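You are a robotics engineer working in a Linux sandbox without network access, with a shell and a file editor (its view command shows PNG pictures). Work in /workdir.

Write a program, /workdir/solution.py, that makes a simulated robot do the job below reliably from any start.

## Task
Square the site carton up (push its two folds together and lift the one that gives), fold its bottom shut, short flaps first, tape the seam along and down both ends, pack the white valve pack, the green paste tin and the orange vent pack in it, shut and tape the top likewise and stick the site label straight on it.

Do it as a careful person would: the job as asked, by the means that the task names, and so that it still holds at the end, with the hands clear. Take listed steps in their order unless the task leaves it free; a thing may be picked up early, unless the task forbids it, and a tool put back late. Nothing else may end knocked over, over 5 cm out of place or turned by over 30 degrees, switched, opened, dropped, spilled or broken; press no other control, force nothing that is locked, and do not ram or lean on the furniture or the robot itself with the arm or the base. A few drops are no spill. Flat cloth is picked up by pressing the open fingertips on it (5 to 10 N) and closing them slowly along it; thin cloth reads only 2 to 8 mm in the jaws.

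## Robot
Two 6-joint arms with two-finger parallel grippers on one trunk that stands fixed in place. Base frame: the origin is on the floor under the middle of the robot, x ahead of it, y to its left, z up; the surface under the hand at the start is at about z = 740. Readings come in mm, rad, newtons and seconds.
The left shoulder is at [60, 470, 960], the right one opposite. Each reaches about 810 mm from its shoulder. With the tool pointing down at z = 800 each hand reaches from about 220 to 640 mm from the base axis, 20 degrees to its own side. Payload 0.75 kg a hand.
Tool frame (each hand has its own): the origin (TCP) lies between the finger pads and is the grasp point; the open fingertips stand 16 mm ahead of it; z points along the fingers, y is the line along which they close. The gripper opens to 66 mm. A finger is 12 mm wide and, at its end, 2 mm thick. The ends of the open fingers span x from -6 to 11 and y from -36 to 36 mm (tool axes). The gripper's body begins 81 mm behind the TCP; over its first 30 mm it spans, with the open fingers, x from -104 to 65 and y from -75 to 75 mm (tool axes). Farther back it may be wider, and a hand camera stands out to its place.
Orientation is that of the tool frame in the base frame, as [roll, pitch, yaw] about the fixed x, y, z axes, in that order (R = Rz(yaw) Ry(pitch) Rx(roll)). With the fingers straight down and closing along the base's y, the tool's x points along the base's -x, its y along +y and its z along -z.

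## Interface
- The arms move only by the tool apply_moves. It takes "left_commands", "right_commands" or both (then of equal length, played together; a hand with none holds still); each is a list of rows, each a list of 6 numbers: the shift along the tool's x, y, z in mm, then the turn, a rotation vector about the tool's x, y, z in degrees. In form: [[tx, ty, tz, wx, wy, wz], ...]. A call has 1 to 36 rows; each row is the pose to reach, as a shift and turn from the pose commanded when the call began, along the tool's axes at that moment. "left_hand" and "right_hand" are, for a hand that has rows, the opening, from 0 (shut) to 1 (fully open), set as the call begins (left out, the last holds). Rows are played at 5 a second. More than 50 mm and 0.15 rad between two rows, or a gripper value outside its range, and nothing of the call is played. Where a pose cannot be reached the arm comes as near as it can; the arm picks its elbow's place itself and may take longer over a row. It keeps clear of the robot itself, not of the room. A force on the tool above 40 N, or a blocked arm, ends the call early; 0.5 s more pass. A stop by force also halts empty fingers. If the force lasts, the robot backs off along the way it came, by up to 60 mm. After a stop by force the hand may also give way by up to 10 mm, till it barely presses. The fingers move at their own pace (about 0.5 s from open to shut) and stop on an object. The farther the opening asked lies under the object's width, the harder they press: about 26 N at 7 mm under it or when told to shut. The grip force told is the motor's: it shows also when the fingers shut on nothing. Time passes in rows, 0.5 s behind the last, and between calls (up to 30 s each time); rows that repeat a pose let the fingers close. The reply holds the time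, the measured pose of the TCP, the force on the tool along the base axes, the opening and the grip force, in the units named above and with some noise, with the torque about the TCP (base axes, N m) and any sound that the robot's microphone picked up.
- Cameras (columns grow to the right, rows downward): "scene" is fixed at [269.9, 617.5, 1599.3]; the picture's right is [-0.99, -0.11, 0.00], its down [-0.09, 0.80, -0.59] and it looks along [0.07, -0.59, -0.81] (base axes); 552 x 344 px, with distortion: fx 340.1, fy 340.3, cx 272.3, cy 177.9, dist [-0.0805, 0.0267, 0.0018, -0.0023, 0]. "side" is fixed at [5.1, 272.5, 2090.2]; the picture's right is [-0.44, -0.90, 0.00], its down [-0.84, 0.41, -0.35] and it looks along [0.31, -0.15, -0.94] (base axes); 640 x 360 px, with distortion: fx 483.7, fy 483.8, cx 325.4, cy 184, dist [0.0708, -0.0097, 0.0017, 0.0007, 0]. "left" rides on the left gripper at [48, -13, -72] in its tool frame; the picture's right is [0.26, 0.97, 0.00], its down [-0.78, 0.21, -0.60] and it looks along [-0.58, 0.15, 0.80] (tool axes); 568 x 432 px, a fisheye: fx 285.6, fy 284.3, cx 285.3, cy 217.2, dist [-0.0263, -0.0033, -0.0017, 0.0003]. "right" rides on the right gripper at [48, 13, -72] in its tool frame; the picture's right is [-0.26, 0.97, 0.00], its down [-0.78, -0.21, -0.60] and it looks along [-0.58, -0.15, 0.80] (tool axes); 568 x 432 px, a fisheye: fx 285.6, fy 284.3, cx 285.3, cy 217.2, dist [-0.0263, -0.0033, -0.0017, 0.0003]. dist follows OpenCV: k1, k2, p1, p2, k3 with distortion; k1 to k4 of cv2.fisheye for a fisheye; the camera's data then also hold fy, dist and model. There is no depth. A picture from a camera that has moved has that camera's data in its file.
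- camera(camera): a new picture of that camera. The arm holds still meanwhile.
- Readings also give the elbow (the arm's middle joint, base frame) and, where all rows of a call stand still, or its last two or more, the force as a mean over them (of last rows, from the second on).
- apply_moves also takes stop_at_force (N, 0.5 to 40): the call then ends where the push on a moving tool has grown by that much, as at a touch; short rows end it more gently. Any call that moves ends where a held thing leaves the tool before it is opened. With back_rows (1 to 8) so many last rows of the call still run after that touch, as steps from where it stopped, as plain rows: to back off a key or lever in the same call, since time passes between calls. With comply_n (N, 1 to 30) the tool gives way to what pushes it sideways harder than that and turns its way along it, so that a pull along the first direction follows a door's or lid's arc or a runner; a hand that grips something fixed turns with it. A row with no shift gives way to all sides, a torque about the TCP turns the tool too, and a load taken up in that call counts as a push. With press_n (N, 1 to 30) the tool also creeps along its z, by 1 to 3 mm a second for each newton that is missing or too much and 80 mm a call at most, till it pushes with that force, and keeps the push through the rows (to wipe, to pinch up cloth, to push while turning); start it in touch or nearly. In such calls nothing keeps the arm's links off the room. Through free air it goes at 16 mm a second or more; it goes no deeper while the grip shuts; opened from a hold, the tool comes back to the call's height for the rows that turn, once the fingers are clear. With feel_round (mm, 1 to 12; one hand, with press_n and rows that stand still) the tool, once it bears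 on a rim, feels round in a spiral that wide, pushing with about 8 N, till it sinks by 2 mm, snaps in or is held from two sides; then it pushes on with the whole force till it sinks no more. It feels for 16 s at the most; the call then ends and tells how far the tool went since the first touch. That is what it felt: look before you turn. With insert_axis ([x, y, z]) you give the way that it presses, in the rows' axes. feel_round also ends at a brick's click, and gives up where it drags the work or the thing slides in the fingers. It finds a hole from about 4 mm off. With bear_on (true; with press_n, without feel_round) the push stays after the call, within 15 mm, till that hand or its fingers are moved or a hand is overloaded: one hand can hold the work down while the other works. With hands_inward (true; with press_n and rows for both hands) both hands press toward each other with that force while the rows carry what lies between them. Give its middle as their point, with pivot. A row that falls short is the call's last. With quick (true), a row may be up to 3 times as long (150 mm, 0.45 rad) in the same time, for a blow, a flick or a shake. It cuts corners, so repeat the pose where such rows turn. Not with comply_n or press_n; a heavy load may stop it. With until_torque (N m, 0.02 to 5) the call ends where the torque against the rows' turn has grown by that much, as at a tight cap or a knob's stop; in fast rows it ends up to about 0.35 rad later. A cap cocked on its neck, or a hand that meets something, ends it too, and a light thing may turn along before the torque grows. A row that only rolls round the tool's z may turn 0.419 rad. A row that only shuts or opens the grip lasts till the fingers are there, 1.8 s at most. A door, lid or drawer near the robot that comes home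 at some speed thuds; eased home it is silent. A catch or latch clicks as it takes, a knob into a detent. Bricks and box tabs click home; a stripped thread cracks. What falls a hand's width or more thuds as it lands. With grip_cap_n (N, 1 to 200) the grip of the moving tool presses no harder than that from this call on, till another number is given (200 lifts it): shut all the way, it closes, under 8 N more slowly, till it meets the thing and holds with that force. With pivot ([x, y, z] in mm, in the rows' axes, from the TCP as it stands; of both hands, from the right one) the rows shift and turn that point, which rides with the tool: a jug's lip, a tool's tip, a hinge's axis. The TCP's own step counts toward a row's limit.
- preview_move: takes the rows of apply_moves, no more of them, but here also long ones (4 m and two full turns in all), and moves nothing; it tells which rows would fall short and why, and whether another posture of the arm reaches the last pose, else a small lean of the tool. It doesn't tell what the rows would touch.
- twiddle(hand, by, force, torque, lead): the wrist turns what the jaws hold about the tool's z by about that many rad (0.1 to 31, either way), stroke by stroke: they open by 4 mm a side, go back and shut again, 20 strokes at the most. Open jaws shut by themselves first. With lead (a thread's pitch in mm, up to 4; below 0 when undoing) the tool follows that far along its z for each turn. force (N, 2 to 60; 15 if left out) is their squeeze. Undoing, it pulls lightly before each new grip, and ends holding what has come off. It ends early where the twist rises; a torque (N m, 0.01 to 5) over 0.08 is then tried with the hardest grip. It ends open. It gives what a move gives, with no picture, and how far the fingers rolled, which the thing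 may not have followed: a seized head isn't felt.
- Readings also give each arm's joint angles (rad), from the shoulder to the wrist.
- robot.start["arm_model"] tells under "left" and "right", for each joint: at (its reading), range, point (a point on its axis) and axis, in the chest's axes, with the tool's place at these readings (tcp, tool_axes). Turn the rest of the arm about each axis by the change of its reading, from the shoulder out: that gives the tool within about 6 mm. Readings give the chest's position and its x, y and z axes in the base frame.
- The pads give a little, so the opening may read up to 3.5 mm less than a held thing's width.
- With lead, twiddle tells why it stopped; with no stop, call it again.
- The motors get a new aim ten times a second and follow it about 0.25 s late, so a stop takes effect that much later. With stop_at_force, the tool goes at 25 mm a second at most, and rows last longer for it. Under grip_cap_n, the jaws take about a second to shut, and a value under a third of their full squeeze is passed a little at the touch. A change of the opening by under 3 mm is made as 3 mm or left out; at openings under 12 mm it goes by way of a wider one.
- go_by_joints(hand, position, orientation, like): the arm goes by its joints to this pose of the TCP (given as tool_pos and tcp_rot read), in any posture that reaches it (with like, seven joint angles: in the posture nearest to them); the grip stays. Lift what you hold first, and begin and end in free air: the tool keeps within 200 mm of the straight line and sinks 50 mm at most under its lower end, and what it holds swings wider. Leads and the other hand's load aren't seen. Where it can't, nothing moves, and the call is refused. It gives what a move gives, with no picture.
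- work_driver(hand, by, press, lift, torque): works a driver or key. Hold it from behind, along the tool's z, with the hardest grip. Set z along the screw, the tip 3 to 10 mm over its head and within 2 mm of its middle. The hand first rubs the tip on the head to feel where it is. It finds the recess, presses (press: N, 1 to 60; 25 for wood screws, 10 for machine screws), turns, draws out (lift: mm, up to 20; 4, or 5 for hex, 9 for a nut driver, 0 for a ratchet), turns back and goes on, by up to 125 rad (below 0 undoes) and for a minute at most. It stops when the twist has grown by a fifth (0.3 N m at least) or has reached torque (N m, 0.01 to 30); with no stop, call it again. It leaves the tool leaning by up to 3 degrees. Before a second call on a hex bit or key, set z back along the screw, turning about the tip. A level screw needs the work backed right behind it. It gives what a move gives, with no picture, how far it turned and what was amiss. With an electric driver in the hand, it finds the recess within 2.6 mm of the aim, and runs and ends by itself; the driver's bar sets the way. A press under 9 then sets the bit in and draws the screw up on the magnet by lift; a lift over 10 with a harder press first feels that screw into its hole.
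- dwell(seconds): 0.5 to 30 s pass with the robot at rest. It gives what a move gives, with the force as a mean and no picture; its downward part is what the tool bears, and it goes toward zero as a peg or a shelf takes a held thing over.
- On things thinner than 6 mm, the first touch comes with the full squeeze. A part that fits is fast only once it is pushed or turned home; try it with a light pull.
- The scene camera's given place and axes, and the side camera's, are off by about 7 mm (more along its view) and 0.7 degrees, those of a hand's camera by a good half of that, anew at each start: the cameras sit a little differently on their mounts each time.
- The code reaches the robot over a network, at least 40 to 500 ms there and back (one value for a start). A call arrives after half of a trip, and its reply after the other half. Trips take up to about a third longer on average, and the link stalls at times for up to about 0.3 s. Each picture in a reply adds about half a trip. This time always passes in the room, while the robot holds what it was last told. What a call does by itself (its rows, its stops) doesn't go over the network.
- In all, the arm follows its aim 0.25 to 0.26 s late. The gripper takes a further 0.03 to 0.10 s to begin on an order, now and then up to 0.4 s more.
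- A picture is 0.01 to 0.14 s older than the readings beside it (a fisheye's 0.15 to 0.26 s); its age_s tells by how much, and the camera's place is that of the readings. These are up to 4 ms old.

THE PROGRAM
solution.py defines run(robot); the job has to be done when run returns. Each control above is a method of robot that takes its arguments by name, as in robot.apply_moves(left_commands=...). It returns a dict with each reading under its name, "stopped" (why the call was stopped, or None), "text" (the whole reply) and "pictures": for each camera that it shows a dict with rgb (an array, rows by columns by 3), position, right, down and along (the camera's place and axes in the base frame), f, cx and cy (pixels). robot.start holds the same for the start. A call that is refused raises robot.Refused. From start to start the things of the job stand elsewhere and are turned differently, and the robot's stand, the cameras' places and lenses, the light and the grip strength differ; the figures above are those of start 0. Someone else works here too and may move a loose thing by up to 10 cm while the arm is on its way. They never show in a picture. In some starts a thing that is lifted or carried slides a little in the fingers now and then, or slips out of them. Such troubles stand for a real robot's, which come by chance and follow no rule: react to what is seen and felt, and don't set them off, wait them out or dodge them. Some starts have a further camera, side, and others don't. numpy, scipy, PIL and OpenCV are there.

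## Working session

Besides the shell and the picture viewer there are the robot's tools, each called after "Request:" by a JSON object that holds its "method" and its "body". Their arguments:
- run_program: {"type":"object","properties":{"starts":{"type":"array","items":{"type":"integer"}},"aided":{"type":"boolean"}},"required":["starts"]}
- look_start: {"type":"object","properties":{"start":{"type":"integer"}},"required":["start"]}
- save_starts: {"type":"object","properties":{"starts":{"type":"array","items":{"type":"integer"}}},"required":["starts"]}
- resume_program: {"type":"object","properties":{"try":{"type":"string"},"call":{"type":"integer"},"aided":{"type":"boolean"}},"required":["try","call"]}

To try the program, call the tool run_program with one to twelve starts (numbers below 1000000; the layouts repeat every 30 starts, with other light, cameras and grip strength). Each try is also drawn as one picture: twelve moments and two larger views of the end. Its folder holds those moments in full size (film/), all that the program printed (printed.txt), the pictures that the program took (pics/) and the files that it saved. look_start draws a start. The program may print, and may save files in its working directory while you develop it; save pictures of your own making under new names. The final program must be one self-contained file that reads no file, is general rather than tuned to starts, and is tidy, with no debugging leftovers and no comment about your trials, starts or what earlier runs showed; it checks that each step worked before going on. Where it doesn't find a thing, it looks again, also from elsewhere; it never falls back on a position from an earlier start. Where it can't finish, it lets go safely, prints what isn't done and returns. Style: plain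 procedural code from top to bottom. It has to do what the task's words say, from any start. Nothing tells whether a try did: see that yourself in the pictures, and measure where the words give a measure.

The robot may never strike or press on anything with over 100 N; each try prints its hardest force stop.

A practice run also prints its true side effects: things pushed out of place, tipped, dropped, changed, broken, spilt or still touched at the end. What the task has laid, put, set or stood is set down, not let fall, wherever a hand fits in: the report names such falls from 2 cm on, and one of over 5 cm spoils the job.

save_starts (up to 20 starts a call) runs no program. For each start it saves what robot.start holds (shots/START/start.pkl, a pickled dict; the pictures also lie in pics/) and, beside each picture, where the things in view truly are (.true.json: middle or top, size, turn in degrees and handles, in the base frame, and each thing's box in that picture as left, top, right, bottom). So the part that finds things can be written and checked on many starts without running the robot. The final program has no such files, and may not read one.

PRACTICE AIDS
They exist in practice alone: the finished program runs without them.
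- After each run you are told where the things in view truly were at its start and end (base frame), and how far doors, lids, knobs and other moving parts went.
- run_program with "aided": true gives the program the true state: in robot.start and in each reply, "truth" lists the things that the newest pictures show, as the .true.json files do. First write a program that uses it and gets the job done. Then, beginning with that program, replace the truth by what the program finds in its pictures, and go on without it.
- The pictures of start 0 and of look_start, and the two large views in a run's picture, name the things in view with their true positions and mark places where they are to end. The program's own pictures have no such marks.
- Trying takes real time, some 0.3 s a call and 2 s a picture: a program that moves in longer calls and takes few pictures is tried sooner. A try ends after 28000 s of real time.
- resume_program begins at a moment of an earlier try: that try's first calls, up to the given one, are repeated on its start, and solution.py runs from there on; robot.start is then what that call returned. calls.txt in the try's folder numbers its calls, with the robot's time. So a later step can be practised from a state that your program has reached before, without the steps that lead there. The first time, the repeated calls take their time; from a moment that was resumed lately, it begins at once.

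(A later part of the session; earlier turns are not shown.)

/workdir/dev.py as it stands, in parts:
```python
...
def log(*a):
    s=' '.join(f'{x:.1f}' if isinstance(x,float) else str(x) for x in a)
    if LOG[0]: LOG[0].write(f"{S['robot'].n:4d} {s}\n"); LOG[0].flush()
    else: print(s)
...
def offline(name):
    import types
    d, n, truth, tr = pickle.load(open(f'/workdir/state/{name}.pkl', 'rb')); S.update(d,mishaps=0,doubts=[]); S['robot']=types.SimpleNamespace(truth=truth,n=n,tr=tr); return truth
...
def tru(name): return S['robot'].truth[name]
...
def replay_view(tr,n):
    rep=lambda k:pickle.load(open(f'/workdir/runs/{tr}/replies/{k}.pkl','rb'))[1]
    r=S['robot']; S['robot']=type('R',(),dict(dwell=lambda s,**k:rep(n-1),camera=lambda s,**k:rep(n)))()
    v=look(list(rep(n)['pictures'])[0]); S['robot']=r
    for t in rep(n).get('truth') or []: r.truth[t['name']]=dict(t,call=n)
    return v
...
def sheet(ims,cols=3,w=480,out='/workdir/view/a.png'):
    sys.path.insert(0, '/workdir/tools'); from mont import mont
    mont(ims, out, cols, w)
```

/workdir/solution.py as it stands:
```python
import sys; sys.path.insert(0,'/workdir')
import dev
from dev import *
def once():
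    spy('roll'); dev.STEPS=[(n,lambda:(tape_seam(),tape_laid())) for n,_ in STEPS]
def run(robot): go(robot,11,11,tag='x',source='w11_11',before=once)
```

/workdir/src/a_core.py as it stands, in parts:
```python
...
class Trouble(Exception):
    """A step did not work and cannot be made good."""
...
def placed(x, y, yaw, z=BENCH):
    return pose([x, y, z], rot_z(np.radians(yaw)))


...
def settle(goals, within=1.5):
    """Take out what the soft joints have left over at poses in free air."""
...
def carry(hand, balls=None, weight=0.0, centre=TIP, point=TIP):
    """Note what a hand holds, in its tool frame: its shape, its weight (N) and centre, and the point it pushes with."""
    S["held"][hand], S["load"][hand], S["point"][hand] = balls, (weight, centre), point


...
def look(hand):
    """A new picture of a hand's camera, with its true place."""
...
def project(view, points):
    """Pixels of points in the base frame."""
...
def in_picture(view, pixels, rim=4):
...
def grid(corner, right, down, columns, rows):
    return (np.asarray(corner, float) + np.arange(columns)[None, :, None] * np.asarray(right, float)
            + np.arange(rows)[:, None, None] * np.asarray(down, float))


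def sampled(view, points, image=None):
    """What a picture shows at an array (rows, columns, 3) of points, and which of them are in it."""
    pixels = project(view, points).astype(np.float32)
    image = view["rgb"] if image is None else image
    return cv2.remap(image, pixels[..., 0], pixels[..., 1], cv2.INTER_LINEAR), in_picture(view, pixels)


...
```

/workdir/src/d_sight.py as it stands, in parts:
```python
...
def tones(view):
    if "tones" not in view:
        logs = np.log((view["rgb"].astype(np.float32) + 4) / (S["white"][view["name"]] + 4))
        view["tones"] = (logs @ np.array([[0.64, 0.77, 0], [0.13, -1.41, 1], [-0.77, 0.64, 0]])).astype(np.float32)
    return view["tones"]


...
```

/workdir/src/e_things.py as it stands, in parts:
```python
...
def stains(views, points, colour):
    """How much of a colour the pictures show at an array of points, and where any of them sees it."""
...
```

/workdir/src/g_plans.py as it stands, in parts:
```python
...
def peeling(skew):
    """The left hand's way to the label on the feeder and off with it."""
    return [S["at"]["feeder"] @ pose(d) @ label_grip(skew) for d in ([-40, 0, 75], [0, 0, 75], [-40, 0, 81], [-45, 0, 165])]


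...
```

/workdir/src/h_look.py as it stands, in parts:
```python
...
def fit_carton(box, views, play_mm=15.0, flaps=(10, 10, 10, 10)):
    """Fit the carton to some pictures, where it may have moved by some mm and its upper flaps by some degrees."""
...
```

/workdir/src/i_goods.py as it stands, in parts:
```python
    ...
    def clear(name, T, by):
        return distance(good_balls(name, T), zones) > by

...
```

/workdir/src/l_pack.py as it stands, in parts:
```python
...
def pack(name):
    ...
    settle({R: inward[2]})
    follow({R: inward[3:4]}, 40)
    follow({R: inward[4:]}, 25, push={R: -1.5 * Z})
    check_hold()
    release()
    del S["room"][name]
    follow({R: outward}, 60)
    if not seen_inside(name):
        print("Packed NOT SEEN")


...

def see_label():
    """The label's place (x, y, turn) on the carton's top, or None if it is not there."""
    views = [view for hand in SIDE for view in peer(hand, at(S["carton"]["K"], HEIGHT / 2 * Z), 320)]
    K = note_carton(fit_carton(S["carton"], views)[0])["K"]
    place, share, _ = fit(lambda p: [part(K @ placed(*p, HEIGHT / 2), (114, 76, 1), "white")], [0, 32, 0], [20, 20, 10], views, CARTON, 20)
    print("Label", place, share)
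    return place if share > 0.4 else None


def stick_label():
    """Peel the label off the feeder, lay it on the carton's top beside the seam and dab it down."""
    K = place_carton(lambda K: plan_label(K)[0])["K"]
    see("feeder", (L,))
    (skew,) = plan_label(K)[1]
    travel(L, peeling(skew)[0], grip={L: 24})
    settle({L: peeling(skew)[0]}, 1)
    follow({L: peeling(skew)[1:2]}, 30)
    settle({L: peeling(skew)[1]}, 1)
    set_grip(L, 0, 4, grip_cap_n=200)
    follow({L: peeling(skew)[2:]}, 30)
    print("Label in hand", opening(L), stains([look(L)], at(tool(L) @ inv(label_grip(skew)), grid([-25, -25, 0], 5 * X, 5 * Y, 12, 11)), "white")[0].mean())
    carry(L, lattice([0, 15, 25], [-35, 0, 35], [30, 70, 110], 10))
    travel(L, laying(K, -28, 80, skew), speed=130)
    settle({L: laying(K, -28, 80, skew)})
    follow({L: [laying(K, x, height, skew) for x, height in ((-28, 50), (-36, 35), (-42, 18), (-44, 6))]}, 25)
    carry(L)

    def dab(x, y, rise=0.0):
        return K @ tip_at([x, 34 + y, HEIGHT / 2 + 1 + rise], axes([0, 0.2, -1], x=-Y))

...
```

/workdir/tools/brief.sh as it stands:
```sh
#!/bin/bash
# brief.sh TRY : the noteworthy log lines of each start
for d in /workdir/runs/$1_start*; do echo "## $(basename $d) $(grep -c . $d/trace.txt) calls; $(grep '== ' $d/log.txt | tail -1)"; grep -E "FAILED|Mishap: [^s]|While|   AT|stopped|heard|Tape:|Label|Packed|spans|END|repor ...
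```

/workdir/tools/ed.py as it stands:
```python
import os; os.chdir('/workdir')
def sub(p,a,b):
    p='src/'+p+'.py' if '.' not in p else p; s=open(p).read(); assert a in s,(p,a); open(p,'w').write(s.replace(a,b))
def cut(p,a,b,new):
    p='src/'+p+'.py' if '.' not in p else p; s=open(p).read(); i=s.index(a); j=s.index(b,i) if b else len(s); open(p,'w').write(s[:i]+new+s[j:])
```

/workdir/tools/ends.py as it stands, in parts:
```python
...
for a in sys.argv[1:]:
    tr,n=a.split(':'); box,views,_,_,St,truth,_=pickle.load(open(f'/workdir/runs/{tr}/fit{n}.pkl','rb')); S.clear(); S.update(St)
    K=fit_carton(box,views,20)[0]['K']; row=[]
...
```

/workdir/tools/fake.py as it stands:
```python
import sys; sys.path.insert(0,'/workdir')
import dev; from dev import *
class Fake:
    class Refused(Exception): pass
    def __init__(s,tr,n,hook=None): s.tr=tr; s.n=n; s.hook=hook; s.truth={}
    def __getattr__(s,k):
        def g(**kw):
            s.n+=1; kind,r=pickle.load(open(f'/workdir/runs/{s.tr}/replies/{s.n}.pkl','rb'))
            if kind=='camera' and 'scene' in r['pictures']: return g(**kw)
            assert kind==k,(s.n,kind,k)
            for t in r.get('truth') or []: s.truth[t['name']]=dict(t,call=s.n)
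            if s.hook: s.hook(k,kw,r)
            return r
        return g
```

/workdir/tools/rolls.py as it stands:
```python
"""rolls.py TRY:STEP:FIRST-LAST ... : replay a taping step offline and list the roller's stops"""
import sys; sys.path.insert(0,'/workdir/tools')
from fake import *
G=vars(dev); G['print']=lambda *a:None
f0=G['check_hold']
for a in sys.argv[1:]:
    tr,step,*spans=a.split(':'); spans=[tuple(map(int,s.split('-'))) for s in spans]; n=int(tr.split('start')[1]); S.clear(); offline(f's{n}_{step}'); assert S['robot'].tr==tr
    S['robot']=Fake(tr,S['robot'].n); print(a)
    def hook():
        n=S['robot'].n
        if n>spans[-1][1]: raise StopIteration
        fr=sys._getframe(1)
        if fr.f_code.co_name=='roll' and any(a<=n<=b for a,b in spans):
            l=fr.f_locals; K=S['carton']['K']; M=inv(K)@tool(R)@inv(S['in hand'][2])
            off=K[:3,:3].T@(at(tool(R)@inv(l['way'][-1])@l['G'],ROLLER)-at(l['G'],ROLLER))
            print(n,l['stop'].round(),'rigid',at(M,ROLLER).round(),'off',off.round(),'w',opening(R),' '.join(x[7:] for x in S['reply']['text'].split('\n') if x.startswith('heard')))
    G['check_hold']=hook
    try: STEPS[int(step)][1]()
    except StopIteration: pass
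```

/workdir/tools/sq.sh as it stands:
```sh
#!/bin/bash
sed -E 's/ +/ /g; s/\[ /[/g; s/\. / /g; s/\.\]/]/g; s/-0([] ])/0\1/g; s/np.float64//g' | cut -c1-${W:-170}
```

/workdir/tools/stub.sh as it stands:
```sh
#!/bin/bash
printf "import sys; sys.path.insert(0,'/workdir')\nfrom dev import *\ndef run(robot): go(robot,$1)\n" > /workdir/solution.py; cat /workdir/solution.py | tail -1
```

View /workdir/view/a.png

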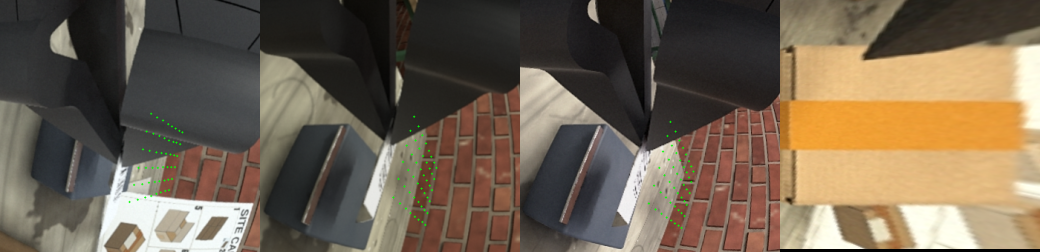

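```bash
cd /workdir && cat > /tmp/e.py <<'E'
import sys; sys.path.insert(0,'/workdir/tools')
from ed import *
cut('l_pack','    print("Label in hand"','    carry(L, lattice','''    left_behind = stains([look(L)], at(S["at"]["feeder"], grid([-20, -30, 75], 5 * X, 5 * Y, 15, 13)), "white")[0].mean()
    print("Label left", left_behind, before)
    if left_behind > 0.35:
        raise Trouble("the label has stayed on the feeder")
''')
sub('l_pack','''    settle({L: peeling(skew)[0]}, 1)
''','''    settle({L: peeling(skew)[0]}, 1)
    before = stains([look(L)], at(S["at"]["feeder"], grid([-20, -30, 75], 5 * X, 5 * Y, 15, 13)), "white")[0].mean()
''')
sub('l_pack','''        print("Packed NOT SEEN")''','''        S["doubts"].append(f"the {name} was let go in the carton but not seen there")''')
sub('l_pack','''    see_label()
''','''    check_label()
''')
cut('l_pack','def see_label','    views = [view for hand','''def check_label():
    """Measure how the label lies on the carton's top."""
''')
cut('l_pack','    print("Label", place','def stick_label','''    print(f"Label: {place[2]:.1f} degrees askew", place, share)
    if share < 0.4 or abs(place[2]) > 6:
        S["doubts"].append("the label was not seen to lie straight on the carton")


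''')
E
python3 /tmp/e.py; tools/stub.sh "0,14,retry=True"
```

```text
def run(robot): go(robot,0,14,retry=True)
```

Request:
{"method": "run_program", "body": {"starts": [2,5,12,13,14,16], "aided": true}}

```text
start 2: the program ran to its end; ended at 1953 s after 847 calls; force stops 0; side effects: none; picture: runs/077_start2/film.png
truly, at the start (base frame, mm): site carton middle [440.0, -182.0, 742.0], turned -64.0 degrees; white valve pack middle [422.0, 49.0, 759.0], turned -157.0 degrees; site carton inside top [400.0, -202.0, 818.0], turned -64.0 degrees; green paste tin middle [297.0, 72.0, 758.0], turned 47.0 degrees; orange vent pack middle [311.0, 218.0, 756.0], turned 43.0 degrees; site label middle [556.0, 100.0, 815.0], turned -59.0 degrees; site carton left bottom flap middle [348.0, -188.0, 748.0], turned to 0.0 degrees (shut 90.0, open 0.0); site carton left wall middle [425.0, -150.0, 748.0], turned to 2.0 degrees (shut 90.0, open 0.0); site carton front bottom flap middle [361.0, -221.0, 742.0], turned to 0.0 degrees (shut 90.0, open 0.0); site carton left top flap middle [501.0, -113.0, 748.0], turned to 0.0 degrees (shut 90.0, open 0.0); site carton front top flap middle [520.0, -142.0, 742.0], turned to 0.0 degrees (shut 90.0, open 0.0); site carton back bottom flap middle [427.0, -356.0, 751.0], turned to 0.0 degrees (shut 90.0, open 0.0); site carton back wall middle [507.0, -316.0, 751.0], turned to 178.0 degrees (shut 90.0, open 0.0); label feeder middle [578.0, 113.0, 777.0], turned -59.0 degrees; site carton back top flap middle [586.0, -277.0, 751.0], turned to 0.0 degrees (shut 90.0, open 0.0); blue tape gun middle [469.0, -557.0, 769.0], turned 29.0 degrees
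truly, at the end (base frame, mm): site carton middle [467.0, -111.0, 792.0], turned -42.0 degrees; white valve pack middle [375.0, -117.0, 766.0], turned -130.0 degrees; site carton inside top [415.0, -168.0, 748.0], turned -42.0 degrees; green paste tin middle [483.0, -189.0, 765.0], turned 110.0 degrees; orange vent pack middle [431.0, -150.0, 759.0], turned 49.0 degrees; site label middle [436.0, -144.0, 845.0], turned -132.0 degrees; blue tape gun middle [467.0, -558.0, 769.0], turned 29.0 degrees; site carton back top flap middle [388.0, -196.0, 843.0], turned to 90.2 degrees (shut 90.0, open 0.0); site carton right top flap middle [470.0, -217.0, 839.0], turned to 89.9 degrees (shut 90.0, open 0.0); site carton back wall middle [363.0, -224.0, 792.0], turned to 89.6 degrees (shut 90.0, open 0.0); site carton right wall middle [498.0, -243.0, 792.0], turned to 90.4 degrees (shut 90.0, open 0.0)
truly, parts that move: site carton left bottom flap turns from 90 (shut) to 0 (open) degrees: 0 at the start, 0 to 135.6 on the way, 89.7 at the end; site carton left wall turns from 90 (shut) to 0 (open) degrees: 2 at the start, 2 to 135 on the way, 90.4 at the end; site carton front bottom flap turns from 90 (shut) to 0 (open) degrees: 0 at the start, -2.8 to 90.3 on the way, 90 at the end; site carton left top flap turns from 90 (shut) to 0 (open) degrees: 0 at the start, 0 to 126.6 on the way, 89.9 at the end; site carton front top flap turns from 90 (shut) to 0 (open) degrees: 0 at the start, -0.3 to 90.3 on the way, 90.3 at the end; site carton back bottom flap turns from 90 (shut) to 0 (open) degrees: 0 at the start, -0.9 to 90.3 on the way, 90 at the end; site carton back wall turns from 90 (shut) to 0 (open) degrees: 178 at the start, 45 to 178 on the way, 89.6 at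 the end; site carton back top flap turns from 90 (shut) to 0 (open) degrees: 0 at the start, -0.6 to 90.3 on the way, 90.2 at the end

start 5: the program ran to its end; ended at 1850 s after 833 calls; force stops 0; side effects: none; picture: runs/077_start5/film.png
truly, at the start (base frame, mm): site carton middle [423.0, -116.0, 742.0], turned -94.0 degrees; white valve pack middle [445.0, 146.0, 759.0], turned 69.0 degrees; site carton inside top [378.0, -113.0, 818.0], turned -94.0 degrees; green paste tin middle [532.0, 293.0, 758.0], turned 38.0 degrees; orange vent pack middle [309.0, 281.0, 756.0], turned -130.0 degrees; site label middle [562.0, 133.0, 815.0], turned -76.0 degrees; label feeder middle [588.0, 139.0, 777.0], turned -76.0 degrees; site carton left bottom flap middle [340.0, -75.0, 748.0], turned to 0.0 degrees (shut 90.0, open 0.0); site carton front bottom flap middle [334.0, -110.0, 742.0], turned to 0.0 degrees (shut 90.0, open 0.0); site carton back bottom flap middle [325.0, -260.0, 751.0], turned to 0.0 degrees (shut 90.0, open 0.0); site carton left wall middle [425.0, -81.0, 748.0], turned to 2.0 degrees (shut 90.0, open 0.0); site carton back wall middle [414.0, -265.0, 751.0], turned to 178.0 degrees (shut 90.0, open 0.0); site carton left top flap middle [510.0, -86.0, 748.0], turned to 0.0 degrees (shut 90.0, open 0.0); site carton front top flap middle [512.0, -121.0, 742.0], turned to 0.0 degrees (shut 90.0, open 0.0); site carton back top flap middle [502.0, -271.0, 751.0], turned to 0.0 degrees (shut 90.0, open 0.0); carton leaflet middle [677.0, -189.0, 873.0], turned -102.0 degrees
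truly, at the end (base frame, mm): site carton middle [465.0, -103.0, 792.0], turned -42.0 degrees; white valve pack middle [375.0, -106.0, 766.0], turned 50.0 degrees; site carton inside top [414.0, -160.0, 748.0], turned -42.0 degrees; green paste tin middle [483.0, -179.0, 765.0], turned 25.0 degrees; orange vent pack middle [431.0, -139.0, 759.0], turned -133.0 degrees; site label middle [435.0, -133.0, 845.0], turned -132.0 degrees; blue tape gun middle [501.0, -511.0, 769.0], turned 0.0 degrees; site carton back top flap middle [386.0, -187.0, 843.0], turned to 90.1 degrees (shut 90.0, open 0.0); site carton right top flap middle [468.0, -209.0, 839.0], turned to 90.0 degrees (shut 90.0, open 0.0); site carton back wall middle [361.0, -215.0, 792.0], turned to 89.4 degrees (shut 90.0, open 0.0)
truly, parts that move: site carton left bottom flap turns from 90 (shut) to 0 (open) degrees: 0 at the start, 0 to 141 on the way, 89.7 at the end; site carton front bottom flap turns from 90 (shut) to 0 (open) degrees: 0 at the start, -6.3 to 90.3 on the way, 90 at the end; site carton back bottom flap turns from 90 (shut) to 0 (open) degrees: 0 at the start, 0 to 90.3 on the way, 90 at the end; site carton left wall turns from 90 (shut) to 0 (open) degrees: 2 at the start, 2 to 135 on the way, 90.6 at the end; site carton back wall turns from 90 (shut) to 0 (open) degrees: 178 at the start, 45 to 178 on the way, 89.4 at the end; site carton left top flap turns from 90 (shut) to 0 (open) degrees: 0 at the start, -0.1 to 128.2 on the way, 90 at the end; site carton front top flap turns from 90 (shut) to 0 (open) degrees: 0 at the start, -0.4 to 90.3 on the way, 90.3 at the end; site carton back top flap turns from 90 (shut) to 0 (open) degrees: 0 at the start, -1.2 to 90.3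 on the way, 90.1 at the end

start 12: the program ran to its end; ended at 1641 s after 829 calls; force stops 0; side effects: none; picture: runs/077_start12/film.png
truly, at the start (base frame, mm): site carton middle [474.0, -156.0, 742.0], turned -65.0 degrees; white valve pack middle [567.0, 278.0, 759.0], turned -44.0 degrees; site carton inside top [433.0, -175.0, 818.0], turned -65.0 degrees; green paste tin middle [476.0, 77.0, 758.0], turned -139.0 degrees; orange vent pack middle [399.0, 293.0, 756.0], turned -46.0 degrees; site label middle [595.0, 101.0, 815.0], turned -110.0 degrees; site carton left bottom flap middle [382.0, -160.0, 748.0], turned to 0.0 degrees (shut 90.0, open 0.0); site carton front bottom flap middle [393.0, -193.0, 742.0], turned to 0.0 degrees (shut 90.0, open 0.0); site carton left wall middle [459.0, -124.0, 748.0], turned to 2.0 degrees (shut 90.0, open 0.0); site carton left top flap middle [536.0, -89.0, 748.0], turned to 0.0 degrees (shut 90.0, open 0.0); site carton back bottom flap middle [456.0, -330.0, 751.0], turned to 0.0 degrees (shut 90.0, open 0.0); site carton front top flap middle [554.0, -119.0, 742.0], turned to 0.0 degrees (shut 90.0, open 0.0); site carton back wall middle [536.0, -293.0, 751.0], turned to 178.0 degrees (shut 90.0, open 0.0)
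truly, at the end (base frame, mm): site carton middle [473.0, -100.0, 792.0], turned -43.0 degrees; white valve pack middle [380.0, -103.0, 766.0], turned -133.0 degrees; site carton inside top [420.0, -156.0, 748.0], turned -43.0 degrees; green paste tin middle [489.0, -177.0, 765.0], turned -127.0 degrees; orange vent pack middle [435.0, -136.0, 759.0], turned -132.0 degrees; site label middle [437.0, -128.0, 845.0], turned -132.0 degrees; blue tape gun middle [529.0, -491.0, 769.0], turned 1.0 degrees; site carton right top flap middle [474.0, -204.0, 839.0], turned to 90.0 degrees (shut 90.0, open 0.0); site carton back top flap middle [392.0, -182.0, 843.0], turned to 90.2 degrees (shut 90.0, open 0.0); site carton back wall middle [366.0, -210.0, 792.0], turned to 89.0 degrees (shut 90.0, open 0.0)
truly, parts that move: site carton left bottom flap turns from 90 (shut) to 0 (open) degrees: 0 at the start, 0 to 140.6 on the way, 89.7 at the end; site carton front bottom flap turns from 90 (shut) to 0 (open) degrees: 0 at the start, -3.9 to 90.3 on the way, 90 at the end; site carton left wall turns from 90 (shut) to 0 (open) degrees: 2 at the start, 2 to 135 on the way, 91 at the end; site carton left top flap turns from 90 (shut) to 0 (open) degrees: 0 at the start, 0 to 127 on the way, 90 at the end; site carton back bottom flap turns from 90 (shut) to 0 (open) degrees: 0 at the start, 0 to 90.3 on the way, 90 at the end; site carton front top flap turns from 90 (shut) to 0 (open) degrees: 0 at the start, -0.7 to 90.3 on the way, 90.3 at the end; site carton back wall turns from 90 (shut) to 0 (open) degrees: 178 at the start, 45 to 178 on the way, 89 at the end; site carton right bottom flap turns from 90 (shut) to 0 (open) degrees: -0 at the start, -0 to 136.1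 on the way, 89.7 at the end

start 13: the program ran to its end; ended at 1840 s after 921 calls; force stops 0; side effects: none; picture: runs/077_start13/film.png
truly, at the start (base frame, mm): site carton middle [500.0, -203.0, 742.0], turned -62.0 degrees; white valve pack middle [391.0, -10.0, 759.0], turned -180.0 degrees; site carton inside top [460.0, -224.0, 818.0], turned -62.0 degrees; green paste tin middle [395.0, 219.0, 758.0], turned 18.0 degrees; orange vent pack middle [404.0, 119.0, 756.0], turned -120.0 degrees; site label middle [505.0, 40.0, 815.0], turned -104.0 degrees; site carton front bottom flap middle [421.0, -244.0, 742.0], turned to 0.0 degrees (shut 90.0, open 0.0); site carton left bottom flap middle [408.0, -212.0, 748.0], turned to 0.0 degrees (shut 90.0, open 0.0); site carton back bottom flap middle [491.0, -377.0, 751.0], turned to 0.0 degrees (shut 90.0, open 0.0); label feeder middle [530.0, 34.0, 777.0], turned -104.0 degrees; site carton left wall middle [483.0, -172.0, 748.0], turned to 2.0 degrees (shut 90.0, open 0.0); site carton back wall middle [570.0, -335.0, 751.0], turned to 178.0 degrees (shut 90.0, open 0.0); site carton left top flap middle [558.0, -132.0, 748.0], turned to 0.0 degrees (shut 90.0, open 0.0); site carton front top flap middle [578.0, -161.0, 742.0], turned to 0.0 degrees (shut 90.0, open 0.0); site carton back top flap middle [648.0, -294.0, 751.0], turned to 0.0 degrees (shut 90.0, open 0.0); blue tape gun middle [573.0, -595.0, 769.0], turned 33.0 degrees
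truly, at the end (base frame, mm): site carton middle [461.0, -100.0, 792.0], turned -39.0 degrees; white valve pack middle [371.0, -109.0, 766.0], turned 51.0 degrees; site carton inside top [412.0, -160.0, 748.0], turned -39.0 degrees; green paste tin middle [479.0, -182.0, 765.0], turned 43.0 degrees; orange vent pack middle [427.0, -141.0, 759.0], turned -128.0 degrees; site label middle [505.0, 40.0, 815.0], turned -104.0 degrees; blue tape gun middle [529.0, -572.0, 767.0], turned 98.0 degrees; site carton back top flap middle [381.0, -194.0, 866.0], turned to 52.7 degrees (shut 90.0, open 0.0); site carton right top flap middle [468.0, -205.0, 841.0], turned to 87.8 degrees (shut 90.0, open 0.0); site carton back wall middle [362.0, -218.0, 792.0], turned to 89.3 degrees (shut 90.0, open 0.0)
truly, parts that move: site carton front bottom flap turns from 90 (shut) to 0 (open) degrees: 0 at the start, -4.5 to 90.3 on the way, 90 at the end; site carton left bottom flap turns from 90 (shut) to 0 (open) degrees: 0 at the start, 0 to 137.1 on the way, 89.7 at the end; site carton back bottom flap turns from 90 (shut) to 0 (open) degrees: 0 at the start, 0 to 90.3 on the way, 90 at the end; site carton left wall turns from 90 (shut) to 0 (open) degrees: 2 at the start, 2 to 135 on the way, 90.7 at the end; site carton back wall turns from 90 (shut) to 0 (open) degrees: 178 at the start, 45 to 178 on the way, 89.3 at the end; site carton left top flap turns from 90 (shut) to 0 (open) degrees: 0 at the start, -0.4 to 127.4 on the way, 87.8 at the end; site carton front top flap turns from 90 (shut) to 0 (open) degrees: 0 at the start, -0.2 to 90.3 on the way, 52.7 at the end; site carton back top flap turns from 90 (shut) to 0 (open) degrees: 0 at the start, -1.9 to 90.3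 on the way, 52.7 at the end

start 14: the program ran to its end; ended at 2231 s after 1025 calls; force stops 0; side effects: none; picture: runs/077_start14/film.png
truly, at the start (base frame, mm): site carton middle [454.0, -65.0, 742.0], turned -72.0 degrees; white valve pack middle [351.0, 137.0, 759.0], turned -166.0 degrees; site carton inside top [412.0, -78.0, 818.0], turned -72.0 degrees; green paste tin middle [653.0, 141.0, 758.0], turned -158.0 degrees; orange vent pack middle [382.0, 225.0, 756.0], turned -168.0 degrees; site label middle [515.0, 144.0, 815.0], turned -89.0 degrees; label feeder middle [541.0, 144.0, 777.0], turned -89.0 degrees; site carton left bottom flap middle [363.0, -57.0, 748.0], turned to 0.0 degrees (shut 90.0, open 0.0); site carton front bottom flap middle [370.0, -92.0, 742.0], turned to 0.0 degrees (shut 90.0, open 0.0); site carton back bottom flap middle [416.0, -235.0, 751.0], turned to 0.0 degrees (shut 90.0, open 0.0); site carton left wall middle [444.0, -31.0, 748.0], turned to 2.0 degrees (shut 90.0, open 0.0); site carton left top flap middle [524.0, -5.0, 748.0], turned to 0.0 degrees (shut 90.0, open 0.0); site carton right bottom flap middle [431.0, -267.0, 744.0], turned to -0.0 degrees (shut 90.0, open 0.0); site carton back wall middle [501.0, -207.0, 751.0], turned to 178.0 degrees (shut 90.0, open 0.0); site carton front top flap middle [539.0, -37.0, 742.0], turned to 0.0 degrees (shut 90.0, open 0.0); site carton back top flap middle [585.0, -180.0, 751.0], turned to 0.0 degrees (shut 90.0, open 0.0)
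truly, at the end (base frame, mm): site carton middle [458.0, -98.0, 792.0], turned -41.0 degrees; white valve pack middle [364.0, -102.0, 766.0], turned -130.0 degrees; site carton inside top [408.0, -156.0, 748.0], turned -41.0 degrees; green paste tin middle [485.0, -174.0, 765.0], turned -143.0 degrees; orange vent pack middle [420.0, -135.0, 759.0], turned -129.0 degrees; site label middle [424.0, -129.0, 845.0], turned -131.0 degrees; blue tape gun middle [500.0, -496.0, 769.0], turned -15.0 degrees; site carton back top flap middle [379.0, -182.0, 843.0], turned to 90.2 degrees (shut 90.0, open 0.0); site carton right top flap middle [463.0, -201.0, 839.0], turned to 90.0 degrees (shut 90.0, open 0.0); site carton back wall middle [354.0, -211.0, 792.0], turned to 88.1 degrees (shut 90.0, open 0.0)
truly, parts that move: site carton left bottom flap turns from 90 (shut) to 0 (open) degrees: 0 at the start, 0 to 138.2 on the way, 89.7 at the end; site carton front bottom flap turns from 90 (shut) to 0 (open) degrees: 0 at the start, -3.5 to 90.3 on the way, 90 at the end; site carton back bottom flap turns from 90 (shut) to 0 (open) degrees: 0 at the start, -0.1 to 90.3 on the way, 90 at the end; site carton left wall turns from 90 (shut) to 0 (open) degrees: 2 at the start, 2 to 135 on the way, 91.9 at the end; site carton left top flap turns from 90 (shut) to 0 (open) degrees: 0 at the start, -0.1 to 128.1 on the way, 90 at the end; site carton right bottom flap turns from 90 (shut) to 0 (open) degrees: -0 at the start, -0 to 135.2 on the way, 89.7 at the end; site carton back wall turns from 90 (shut) to 0 (open) degrees: 178 at the start, 45 to 178 on the way, 88.1 at the end; site carton front top flap turns from 90 (shut) to 0 (open) degrees: 0 at the start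, -1.9 to 90.3 on the way, 90.3 at the end

start 16: the program ran to its end; ended at 2023 s after 1008 calls; force stops 0; side effects: none; picture: runs/077_start16/film.png
truly, at the start (base frame, mm): white valve pack middle [326.0, 12.0, 759.0], turned 38.0 degrees; site carton inside top [445.0, -165.0, 818.0], turned -130.0 degrees; green paste tin middle [440.0, 244.0, 758.0], turned -98.0 degrees; orange vent pack middle [324.0, 177.0, 756.0], turned -76.0 degrees; site label middle [481.0, 121.0, 815.0], turned -105.0 degrees; site carton back bottom flap middle [315.0, -251.0, 751.0], turned to 0.0 degrees (shut 90.0, open 0.0); site carton back wall middle [383.0, -308.0, 751.0], turned to 178.0 degrees (shut 90.0, open 0.0); site carton right bottom flap middle [295.0, -281.0, 744.0], turned to -0.0 degrees (shut 90.0, open 0.0); label feeder middle [506.0, 114.0, 777.0], turned -105.0 degrees; site carton front bottom flap middle [411.0, -136.0, 742.0], turned to 0.0 degrees (shut 90.0, open 0.0); site carton right wall middle [360.0, -335.0, 744.0], turned to 2.0 degrees (shut 90.0, open 0.0); site carton left bottom flap middle [436.0, -112.0, 748.0], turned to 0.0 degrees (shut 90.0, open 0.0); site carton left wall middle [502.0, -166.0, 748.0], turned to 2.0 degrees (shut 90.0, open 0.0); site carton back top flap middle [451.0, -365.0, 751.0], turned to 0.0 degrees (shut 90.0, open 0.0); site carton right top flap middle [426.0, -390.0, 744.0], turned to -0.0 degrees (shut 90.0, open 0.0); site carton front top flap middle [547.0, -250.0, 742.0], turned to 0.0 degrees (shut 90.0, open 0.0)
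truly, at the end (base frame, mm): site carton middle [471.0, -98.0, 792.0], turned -42.0 degrees; white valve pack middle [380.0, -102.0, 766.0], turned 50.0 degrees; site carton inside top [419.0, -155.0, 748.0], turned -42.0 degrees; green paste tin middle [493.0, -173.0, 765.0], turned 16.0 degrees; orange vent pack middle [439.0, -135.0, 759.0], turned -132.0 degrees; site label middle [440.0, -130.0, 845.0], turned -131.0 degrees; blue tape gun middle [437.0, -550.0, 769.0], turned 3.0 degrees; site carton back top flap middle [393.0, -184.0, 843.0], turned to 90.2 degrees (shut 90.0, open 0.0); site carton right top flap middle [474.0, -204.0, 839.0], turned to 90.0 degrees (shut 90.0, open 0.0); site carton back wall middle [367.0, -212.0, 792.0], turned to 89.8 degrees (shut 90.0, open 0.0); site carton right wall middle [502.0, -230.0, 792.0], turned to 90.2 degrees (shut 90.0, open 0.0)
truly, parts that move: site carton back bottom flap turns from 90 (shut) to 0 (open) degrees: 0 at the start, 0 to 90.3 on the way, 90 at the end; site carton back wall turns from 90 (shut) to 0 (open) degrees: 178 at the start, 45 to 178 on the way, 89.8 at the end; site carton right bottom flap turns from 90 (shut) to 0 (open) degrees: -0 at the start, -0 to 129.9 on the way, 89.7 at the end; site carton front bottom flap turns from 90 (shut) to 0 (open) degrees: 0 at the start, -3.5 to 90.3 on the way, 90 at the end; site carton right wall turns from 90 (shut) to 0 (open) degrees: 2 at the start, 2 to 135 on the way, 90.2 at the end; site carton left bottom flap turns from 90 (shut) to 0 (open) degrees: 0 at the start, 0 to 131.4 on the way, 89.7 at the end; site carton left wall turns from 90 (shut) to 0 (open) degrees: 2 at the start, 2 to 135 on the way, 90.2 at the end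; site carton back top flap turns from 90 (shut) to 0 (open) degrees: 0 at the start, -1.7 to 90.3 on the way, 90.2 at the end
```

```bash
cd /workdir; sed -i 's/|heard|/|heard: [^s]|/; s/|spans|/|/' tools/brief.sh; N=24 W=130 tools/brief.sh 077
```

```text
## 077_start12 829 calls;  827 == 14 clear the hands t=1631
 347 Tape: 227 mm along the seam, and down the ends 50 mm and 50 mm
 441 Packed valve pack 0.6
 494 Packed paste tin 0.9
 545 Packed vent pack 0.6
 723 Tape: 227 mm along the seam, and down the ends 50 mm and 50 mm
 743 Label left 0.061268725 0.8819455
 805 Label: 1.2 degrees askew [-4.9 31.3 1.2] 1.0
 829 END t=1641
## 077_start13 921 calls;  670 == 11 tape the top t=1380
 350 Tape: 227 mm along the seam, and down the ends 50 mm and 50 mm
 445 Packed valve pack 0.5
 501 Packed paste tin 0.9
 558 Packed vent pack 0.6
 686 [row 13 (right hand): the held thing left the tool tape_seam/travel ]
 686 [ ['heard: thud'] tape_seam/travel ]
 686 Mishap: stopped in row 13 (right hand): the held thing left the tool one
 686 AT travel:152 < tape_seam:160 < tape_shut:221 < attempt:63
 766 Mishap: the right arm cannot reach along its way
 766 AT solved:314 < travel:150 < take_gun:135 < tape_seam:156 < tape_shut:221 < attempt:63
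 826 Mishap: the tape gun is no longer where it was
 826 AT take_gun:137 < tape_seam:156 < tape_shut:221 < attempt:63
 911 Mishap: the tape gun was not found again
 911 AT see:36 < take_gun:132 < tape_seam:156 < tape_shut:221 < attempt:63
 920 FAILED Trouble('too many mishaps') attempt:72 < go:141
## 077_start14 1025 calls; 1023 == 14 clear the hands t=2220
 352 Tape: 227 mm along the seam, and down the ends 50 mm and 8 mm
 439 Tape: 227 mm along the seam, and down the ends 50 mm and 8 mm
 526 Tape: 227 mm along the seam, and down the ends 50 mm and 8 mm
 624 Packed valve pack 0.4
 680 Packed paste tin 0.9
 733 Packed vent pack 0.6
 917 Tape: 227 mm along the seam, and down the ends 50 mm and 50 mm
 941 Label left 0.05994794 0.9479588
1002 Label: -0.2 degrees askew [-2.8 31.2 -0.2] 1.0
1025 END t=2230
## 077_start16 1008 calls; 1006 == 14 clear the hands t=2013
 65 Mishap: the valve pack was not caught squarely
 65 AT take_good:48 < move_good:95 < make_room:109 < prepare_squaring:46 < attempt:63
 427 Tape: 227 mm along the seam, and down the ends 50 mm and 50 mm
 520 Packed valve pack 0.3
 576 Packed paste tin 1.0
 626 Packed vent pack 0.6
 815 Tape: 195 mm along the seam, and down the ends 50 mm and 50 mm
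 904 Tape: 227 mm along the seam, and down the ends 50 mm and 50 mm
 924 Label left 0.08802076 0.9562038
 984 Label: 0.4 degrees askew [-1.3 33.1 0.4] 0.9
1008 END t=2023
## 077_start2 847 calls;  845 == 14 clear the hands t=1943
 356 Tape: 227 mm along the seam, and down the ends 50 mm and 50 mm
 450 Packed valve pack 0.3
 504 Packed paste tin 1.0
 556 Packed vent pack 0.6
 739 Tape: 227 mm along the seam, and down the ends 50 mm and 50 mm
 763 Label left 0.012379956 0.33333334
 823 Label: 0.4 degrees askew [-0. 31.9 0.4] 1.0
 847 END t=1953
## 077_start5 833 calls;  831 == 14 clear the hands t=1840
 61 Mishap: the valve pack is no longer where it was
 61 AT take_good:43 < move_good:95 < make_room:109 < prepare_squaring:46 < attempt:63
 354 Tape: 227 mm along the seam, and down the ends 50 mm and 50 mm
 447 Packed valve pack 0.3
 497 Packed paste tin 1.0
 546 Packed vent pack 0.6
 730 Tape: 227 mm along the seam, and down the ends 50 mm and 50 mm
 750 Label left 0.089069575 0.9413822
 811 Label: 0.1 degrees askew [-1.1 34. 0.1] 0.9
 833 END t=1850
```

```bash
cd /workdir
cat > /tmp/t.py <<'E'
import sys; sys.path.insert(0,'/workdir')
from dev import *
ims=[]
def ld(tr,n):
    box,views,_,_,St,truth,_=pickle.load(open(f'runs/{tr}/fit{n}.pkl','rb')); S.clear(); S.update(St); return fit_carton(box,views,20)[0]['K'],views
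K,V=ld('077_start14',352); ims.append(cv2.rotate(V[0]['rgb'][:,:,::-1],cv2.ROTATE_180)[130:400,140:420])
K,V=ld('077_start16',815); ims.append(np.vstack([sampled(v,grid(at(K,[-125,-60,HEIGHT/2]),K[:3,0],K[:3,1],250,120))[0][:,:,::-1] for v in V]))
S.clear(); offline('s13_11')
for n in range(687,770):
    k,r=pickle.load(open(f'runs/077_start13/replies/{n}.pkl','rb'))
    if k=='camera' and 'right' in r['pictures']: last=n
v=replay_view('077_start13',last); ims.append(cv2.rotate(v['rgb'][:,:,::-1],cv2.ROTATE_180)[100:420,110:440]); print(last,tru('blue tape gun'))
sheet(ims,3,330)
E
python3 /tmp/t.py | cut -c1-400; grep -E "^ +(5[0-9]|6[0-9]|7[0-9]|8[0-5]) " runs/077_start16/log.txt | W=110 tools/sq.sh | grep valve
```

```text
766 {'name': 'blue tape gun', 'centre': [591.0, -680.0, 769.0], 'size': [307.0, 125.0, 58.0], 'yaw': 14.0, 'tilt': 0, 'foot_top_z': [740.0, 798.0], 'handles': [[505.0, -719.0, 769.0]], 'call': 531}
 57 make_room valve pack True [323 12] 38 err [0.5 -0.2] 0.3
 61 take_good valve pack True [322 12] 38 err [0.8 -0.5] 0.6
 65 Mishap: the valve pack was not caught squarely
 84 make_room valve pack True [302 -62] 38 err [0.4 -0.5] 0.7
```

View /workdir/view/a.png

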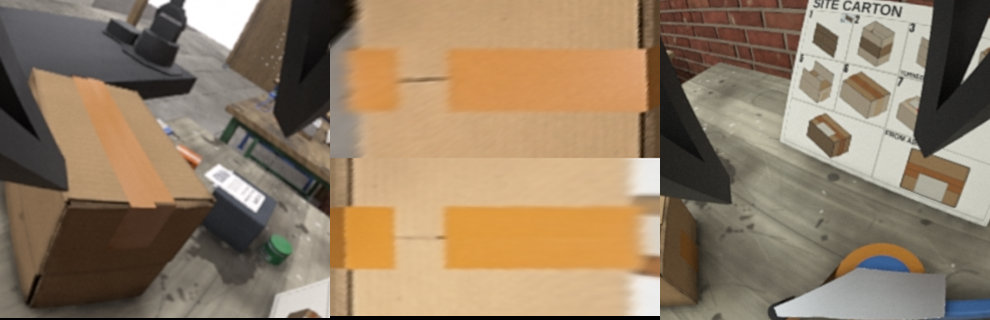

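```bash
cd /workdir && cat > tools/tapestat.py <<'E'
import sys; sys.path.insert(0,'/workdir')
from dev import *
for f in sorted(sum((glob.glob(f'/workdir/runs/{a}*/log.txt') for a in sys.argv[1:]),[])):
    for l in open(f):
        if 'Tape:' not in l: continue
        n=int(l.split()[0]); box,views,_,_,St,truth,_=pickle.load(open(f.replace('log.txt',f'fit{n}.pkl'),'rb')); S.clear(); S.update(St); K=fit_carton(box,views,20)[0]['K']; s=f"{f.split('/')[3][9:]}:{n}"
        for v in views:
            t=sampled(v,grid(at(K,[SIDE[v['name']]*LENGTH/2,-48,HEIGHT/2-8]),-2*Z,2*K[:3,1],15,49),tones(v))[0]
            d=np.median(t[17:32],0)-(np.median(t[:8],0)+np.median(t[41:],0))/2; s+=f" {(100*np.median(d,0)).round()}"
        print(s,end=' | ')
E
python3 tools/tapestat.py 073 075 077 | W=3000 tools/sq.sh; echo; python3 tools/rolls.py 077_start16:11:770-785 | tools/sq.sh; cat > /tmp/t.py <<'E'
import sys; sys.path.insert(0,'/workdir')
from dev import *
offline('s13_11'); V=[]
for n in range(687,912):
    k,r=pickle.load(open(f'runs/077_start13/replies/{n}.pkl','rb'))
    if k=='camera' and 'right' in r['pictures']:
        v=replay_view('077_start13',n)
        if in_picture(v,project(v,[529,-572,770]),60): V.append((n,v))
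print([n for n,v in V],tru('blue tape gun')); pickle.dump([v for n,v in V],open('data/upturned.pkl','wb'))
G=S['frame']@placed(529,-572,98)
sheet([sampled(v,grid(at(G,[-170,100,56]),G[:3,0],-G[:3,1],340,200))[0][:,:,::-1].copy() for n,v in V[:3]],3,340)
E
python3 /tmp/t.py
```

```text
10:332 [9 5 4] [0 0 0] | 10:420 [10 5 2] [67 -25 -17] | 10:801 [38 -9 -10] [56 -18 -17] | 11:368 [28 -2 -9] [64 -23 -19] | 11:751 [0 0 1] [56 -18 -20] | 11:840 [0 0 2] [57 -19 -21] | 11:928 [0 0 2] [55 -18 -20] | 9:343 [19 0 -4] [62 -22 -16] | 9:724 [29 -4 -7] [32 -8 -12] | 11:783 [0 0 2] [0 0 -2] | 12:347 [15 2 -2] [65 -23 -18] | 12:723 [44 -11 -14] [53 -17 -14] | 13:350 [27 -3 -6] [64 -23 -17] | 14:352 [-6 6 16] [66 -25 -16] | 14:439 [-6 5 19] [67 -26 -16] | 14:526 [-5 6 16] [66 -24 -20] | 14:917 [43 -11 -14] [50 -15 -15] | 16:427 [23 0 -7] [65 -24 -17] | 16:815 [41 -10 -12] [56 -18 -20] | 16:904 [42 -10 -13] [56 -18 -20] | 2:356 [10 4 2] [66 -25 -17] | 2:739 [47 -14 -14] [54 -17 -18] | 5:354 [27 -1 -5] [65 -24 -16] | 5:730 [37 -7 -11] [55 -17 -19] | 

077_start16:11:770-785
770 [84 65 82 0 -8] rigid [109 -5 60] off [25 -8 -2] w 21.8 
771 [50 65 72 0 -8] rigid [54 8 65] off [5 1 5] w 22.1 rip
772 [13 65 62 0 -8] rigid [16 4 65] off [4 -2 0] w 21.8 rip, rip
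779 [-26 65 56 0 -8] rigid [-25 6 65] off [2 -1 0] w 21.8 rip, rip
780 [-66 65 50 0 -7] rigid [-65 7 64] off [2 -1 0] w 21.8 rip
781 [-106 65 32 0 -7] rigid [-107 8 63] off [3 0 2] w 21.8 snap, rip, rip
782 [-108 68 32 0 0] rigid [-107 0 67] off [1 0 -2] w 21.8 
783 [-131 68 30 0 0] rigid [-131 1 71] off [0 1 2] w 21.6 
784 [-130 39 30 0 0] rigid [-130 3 42] off [-1 3 2] w 21.6 
[905, 908, 911] {'name': 'blue tape gun', 'centre': [584.0, -538.0, 767.0], 'size': [307.0, 125.0, 58.0], 'yaw': 107.0, 'tilt': 176, 'foot_top_z': [727.0, 807.0], 'handles': [[594.0, -632.0, 761.0]], 'call': 826}
```

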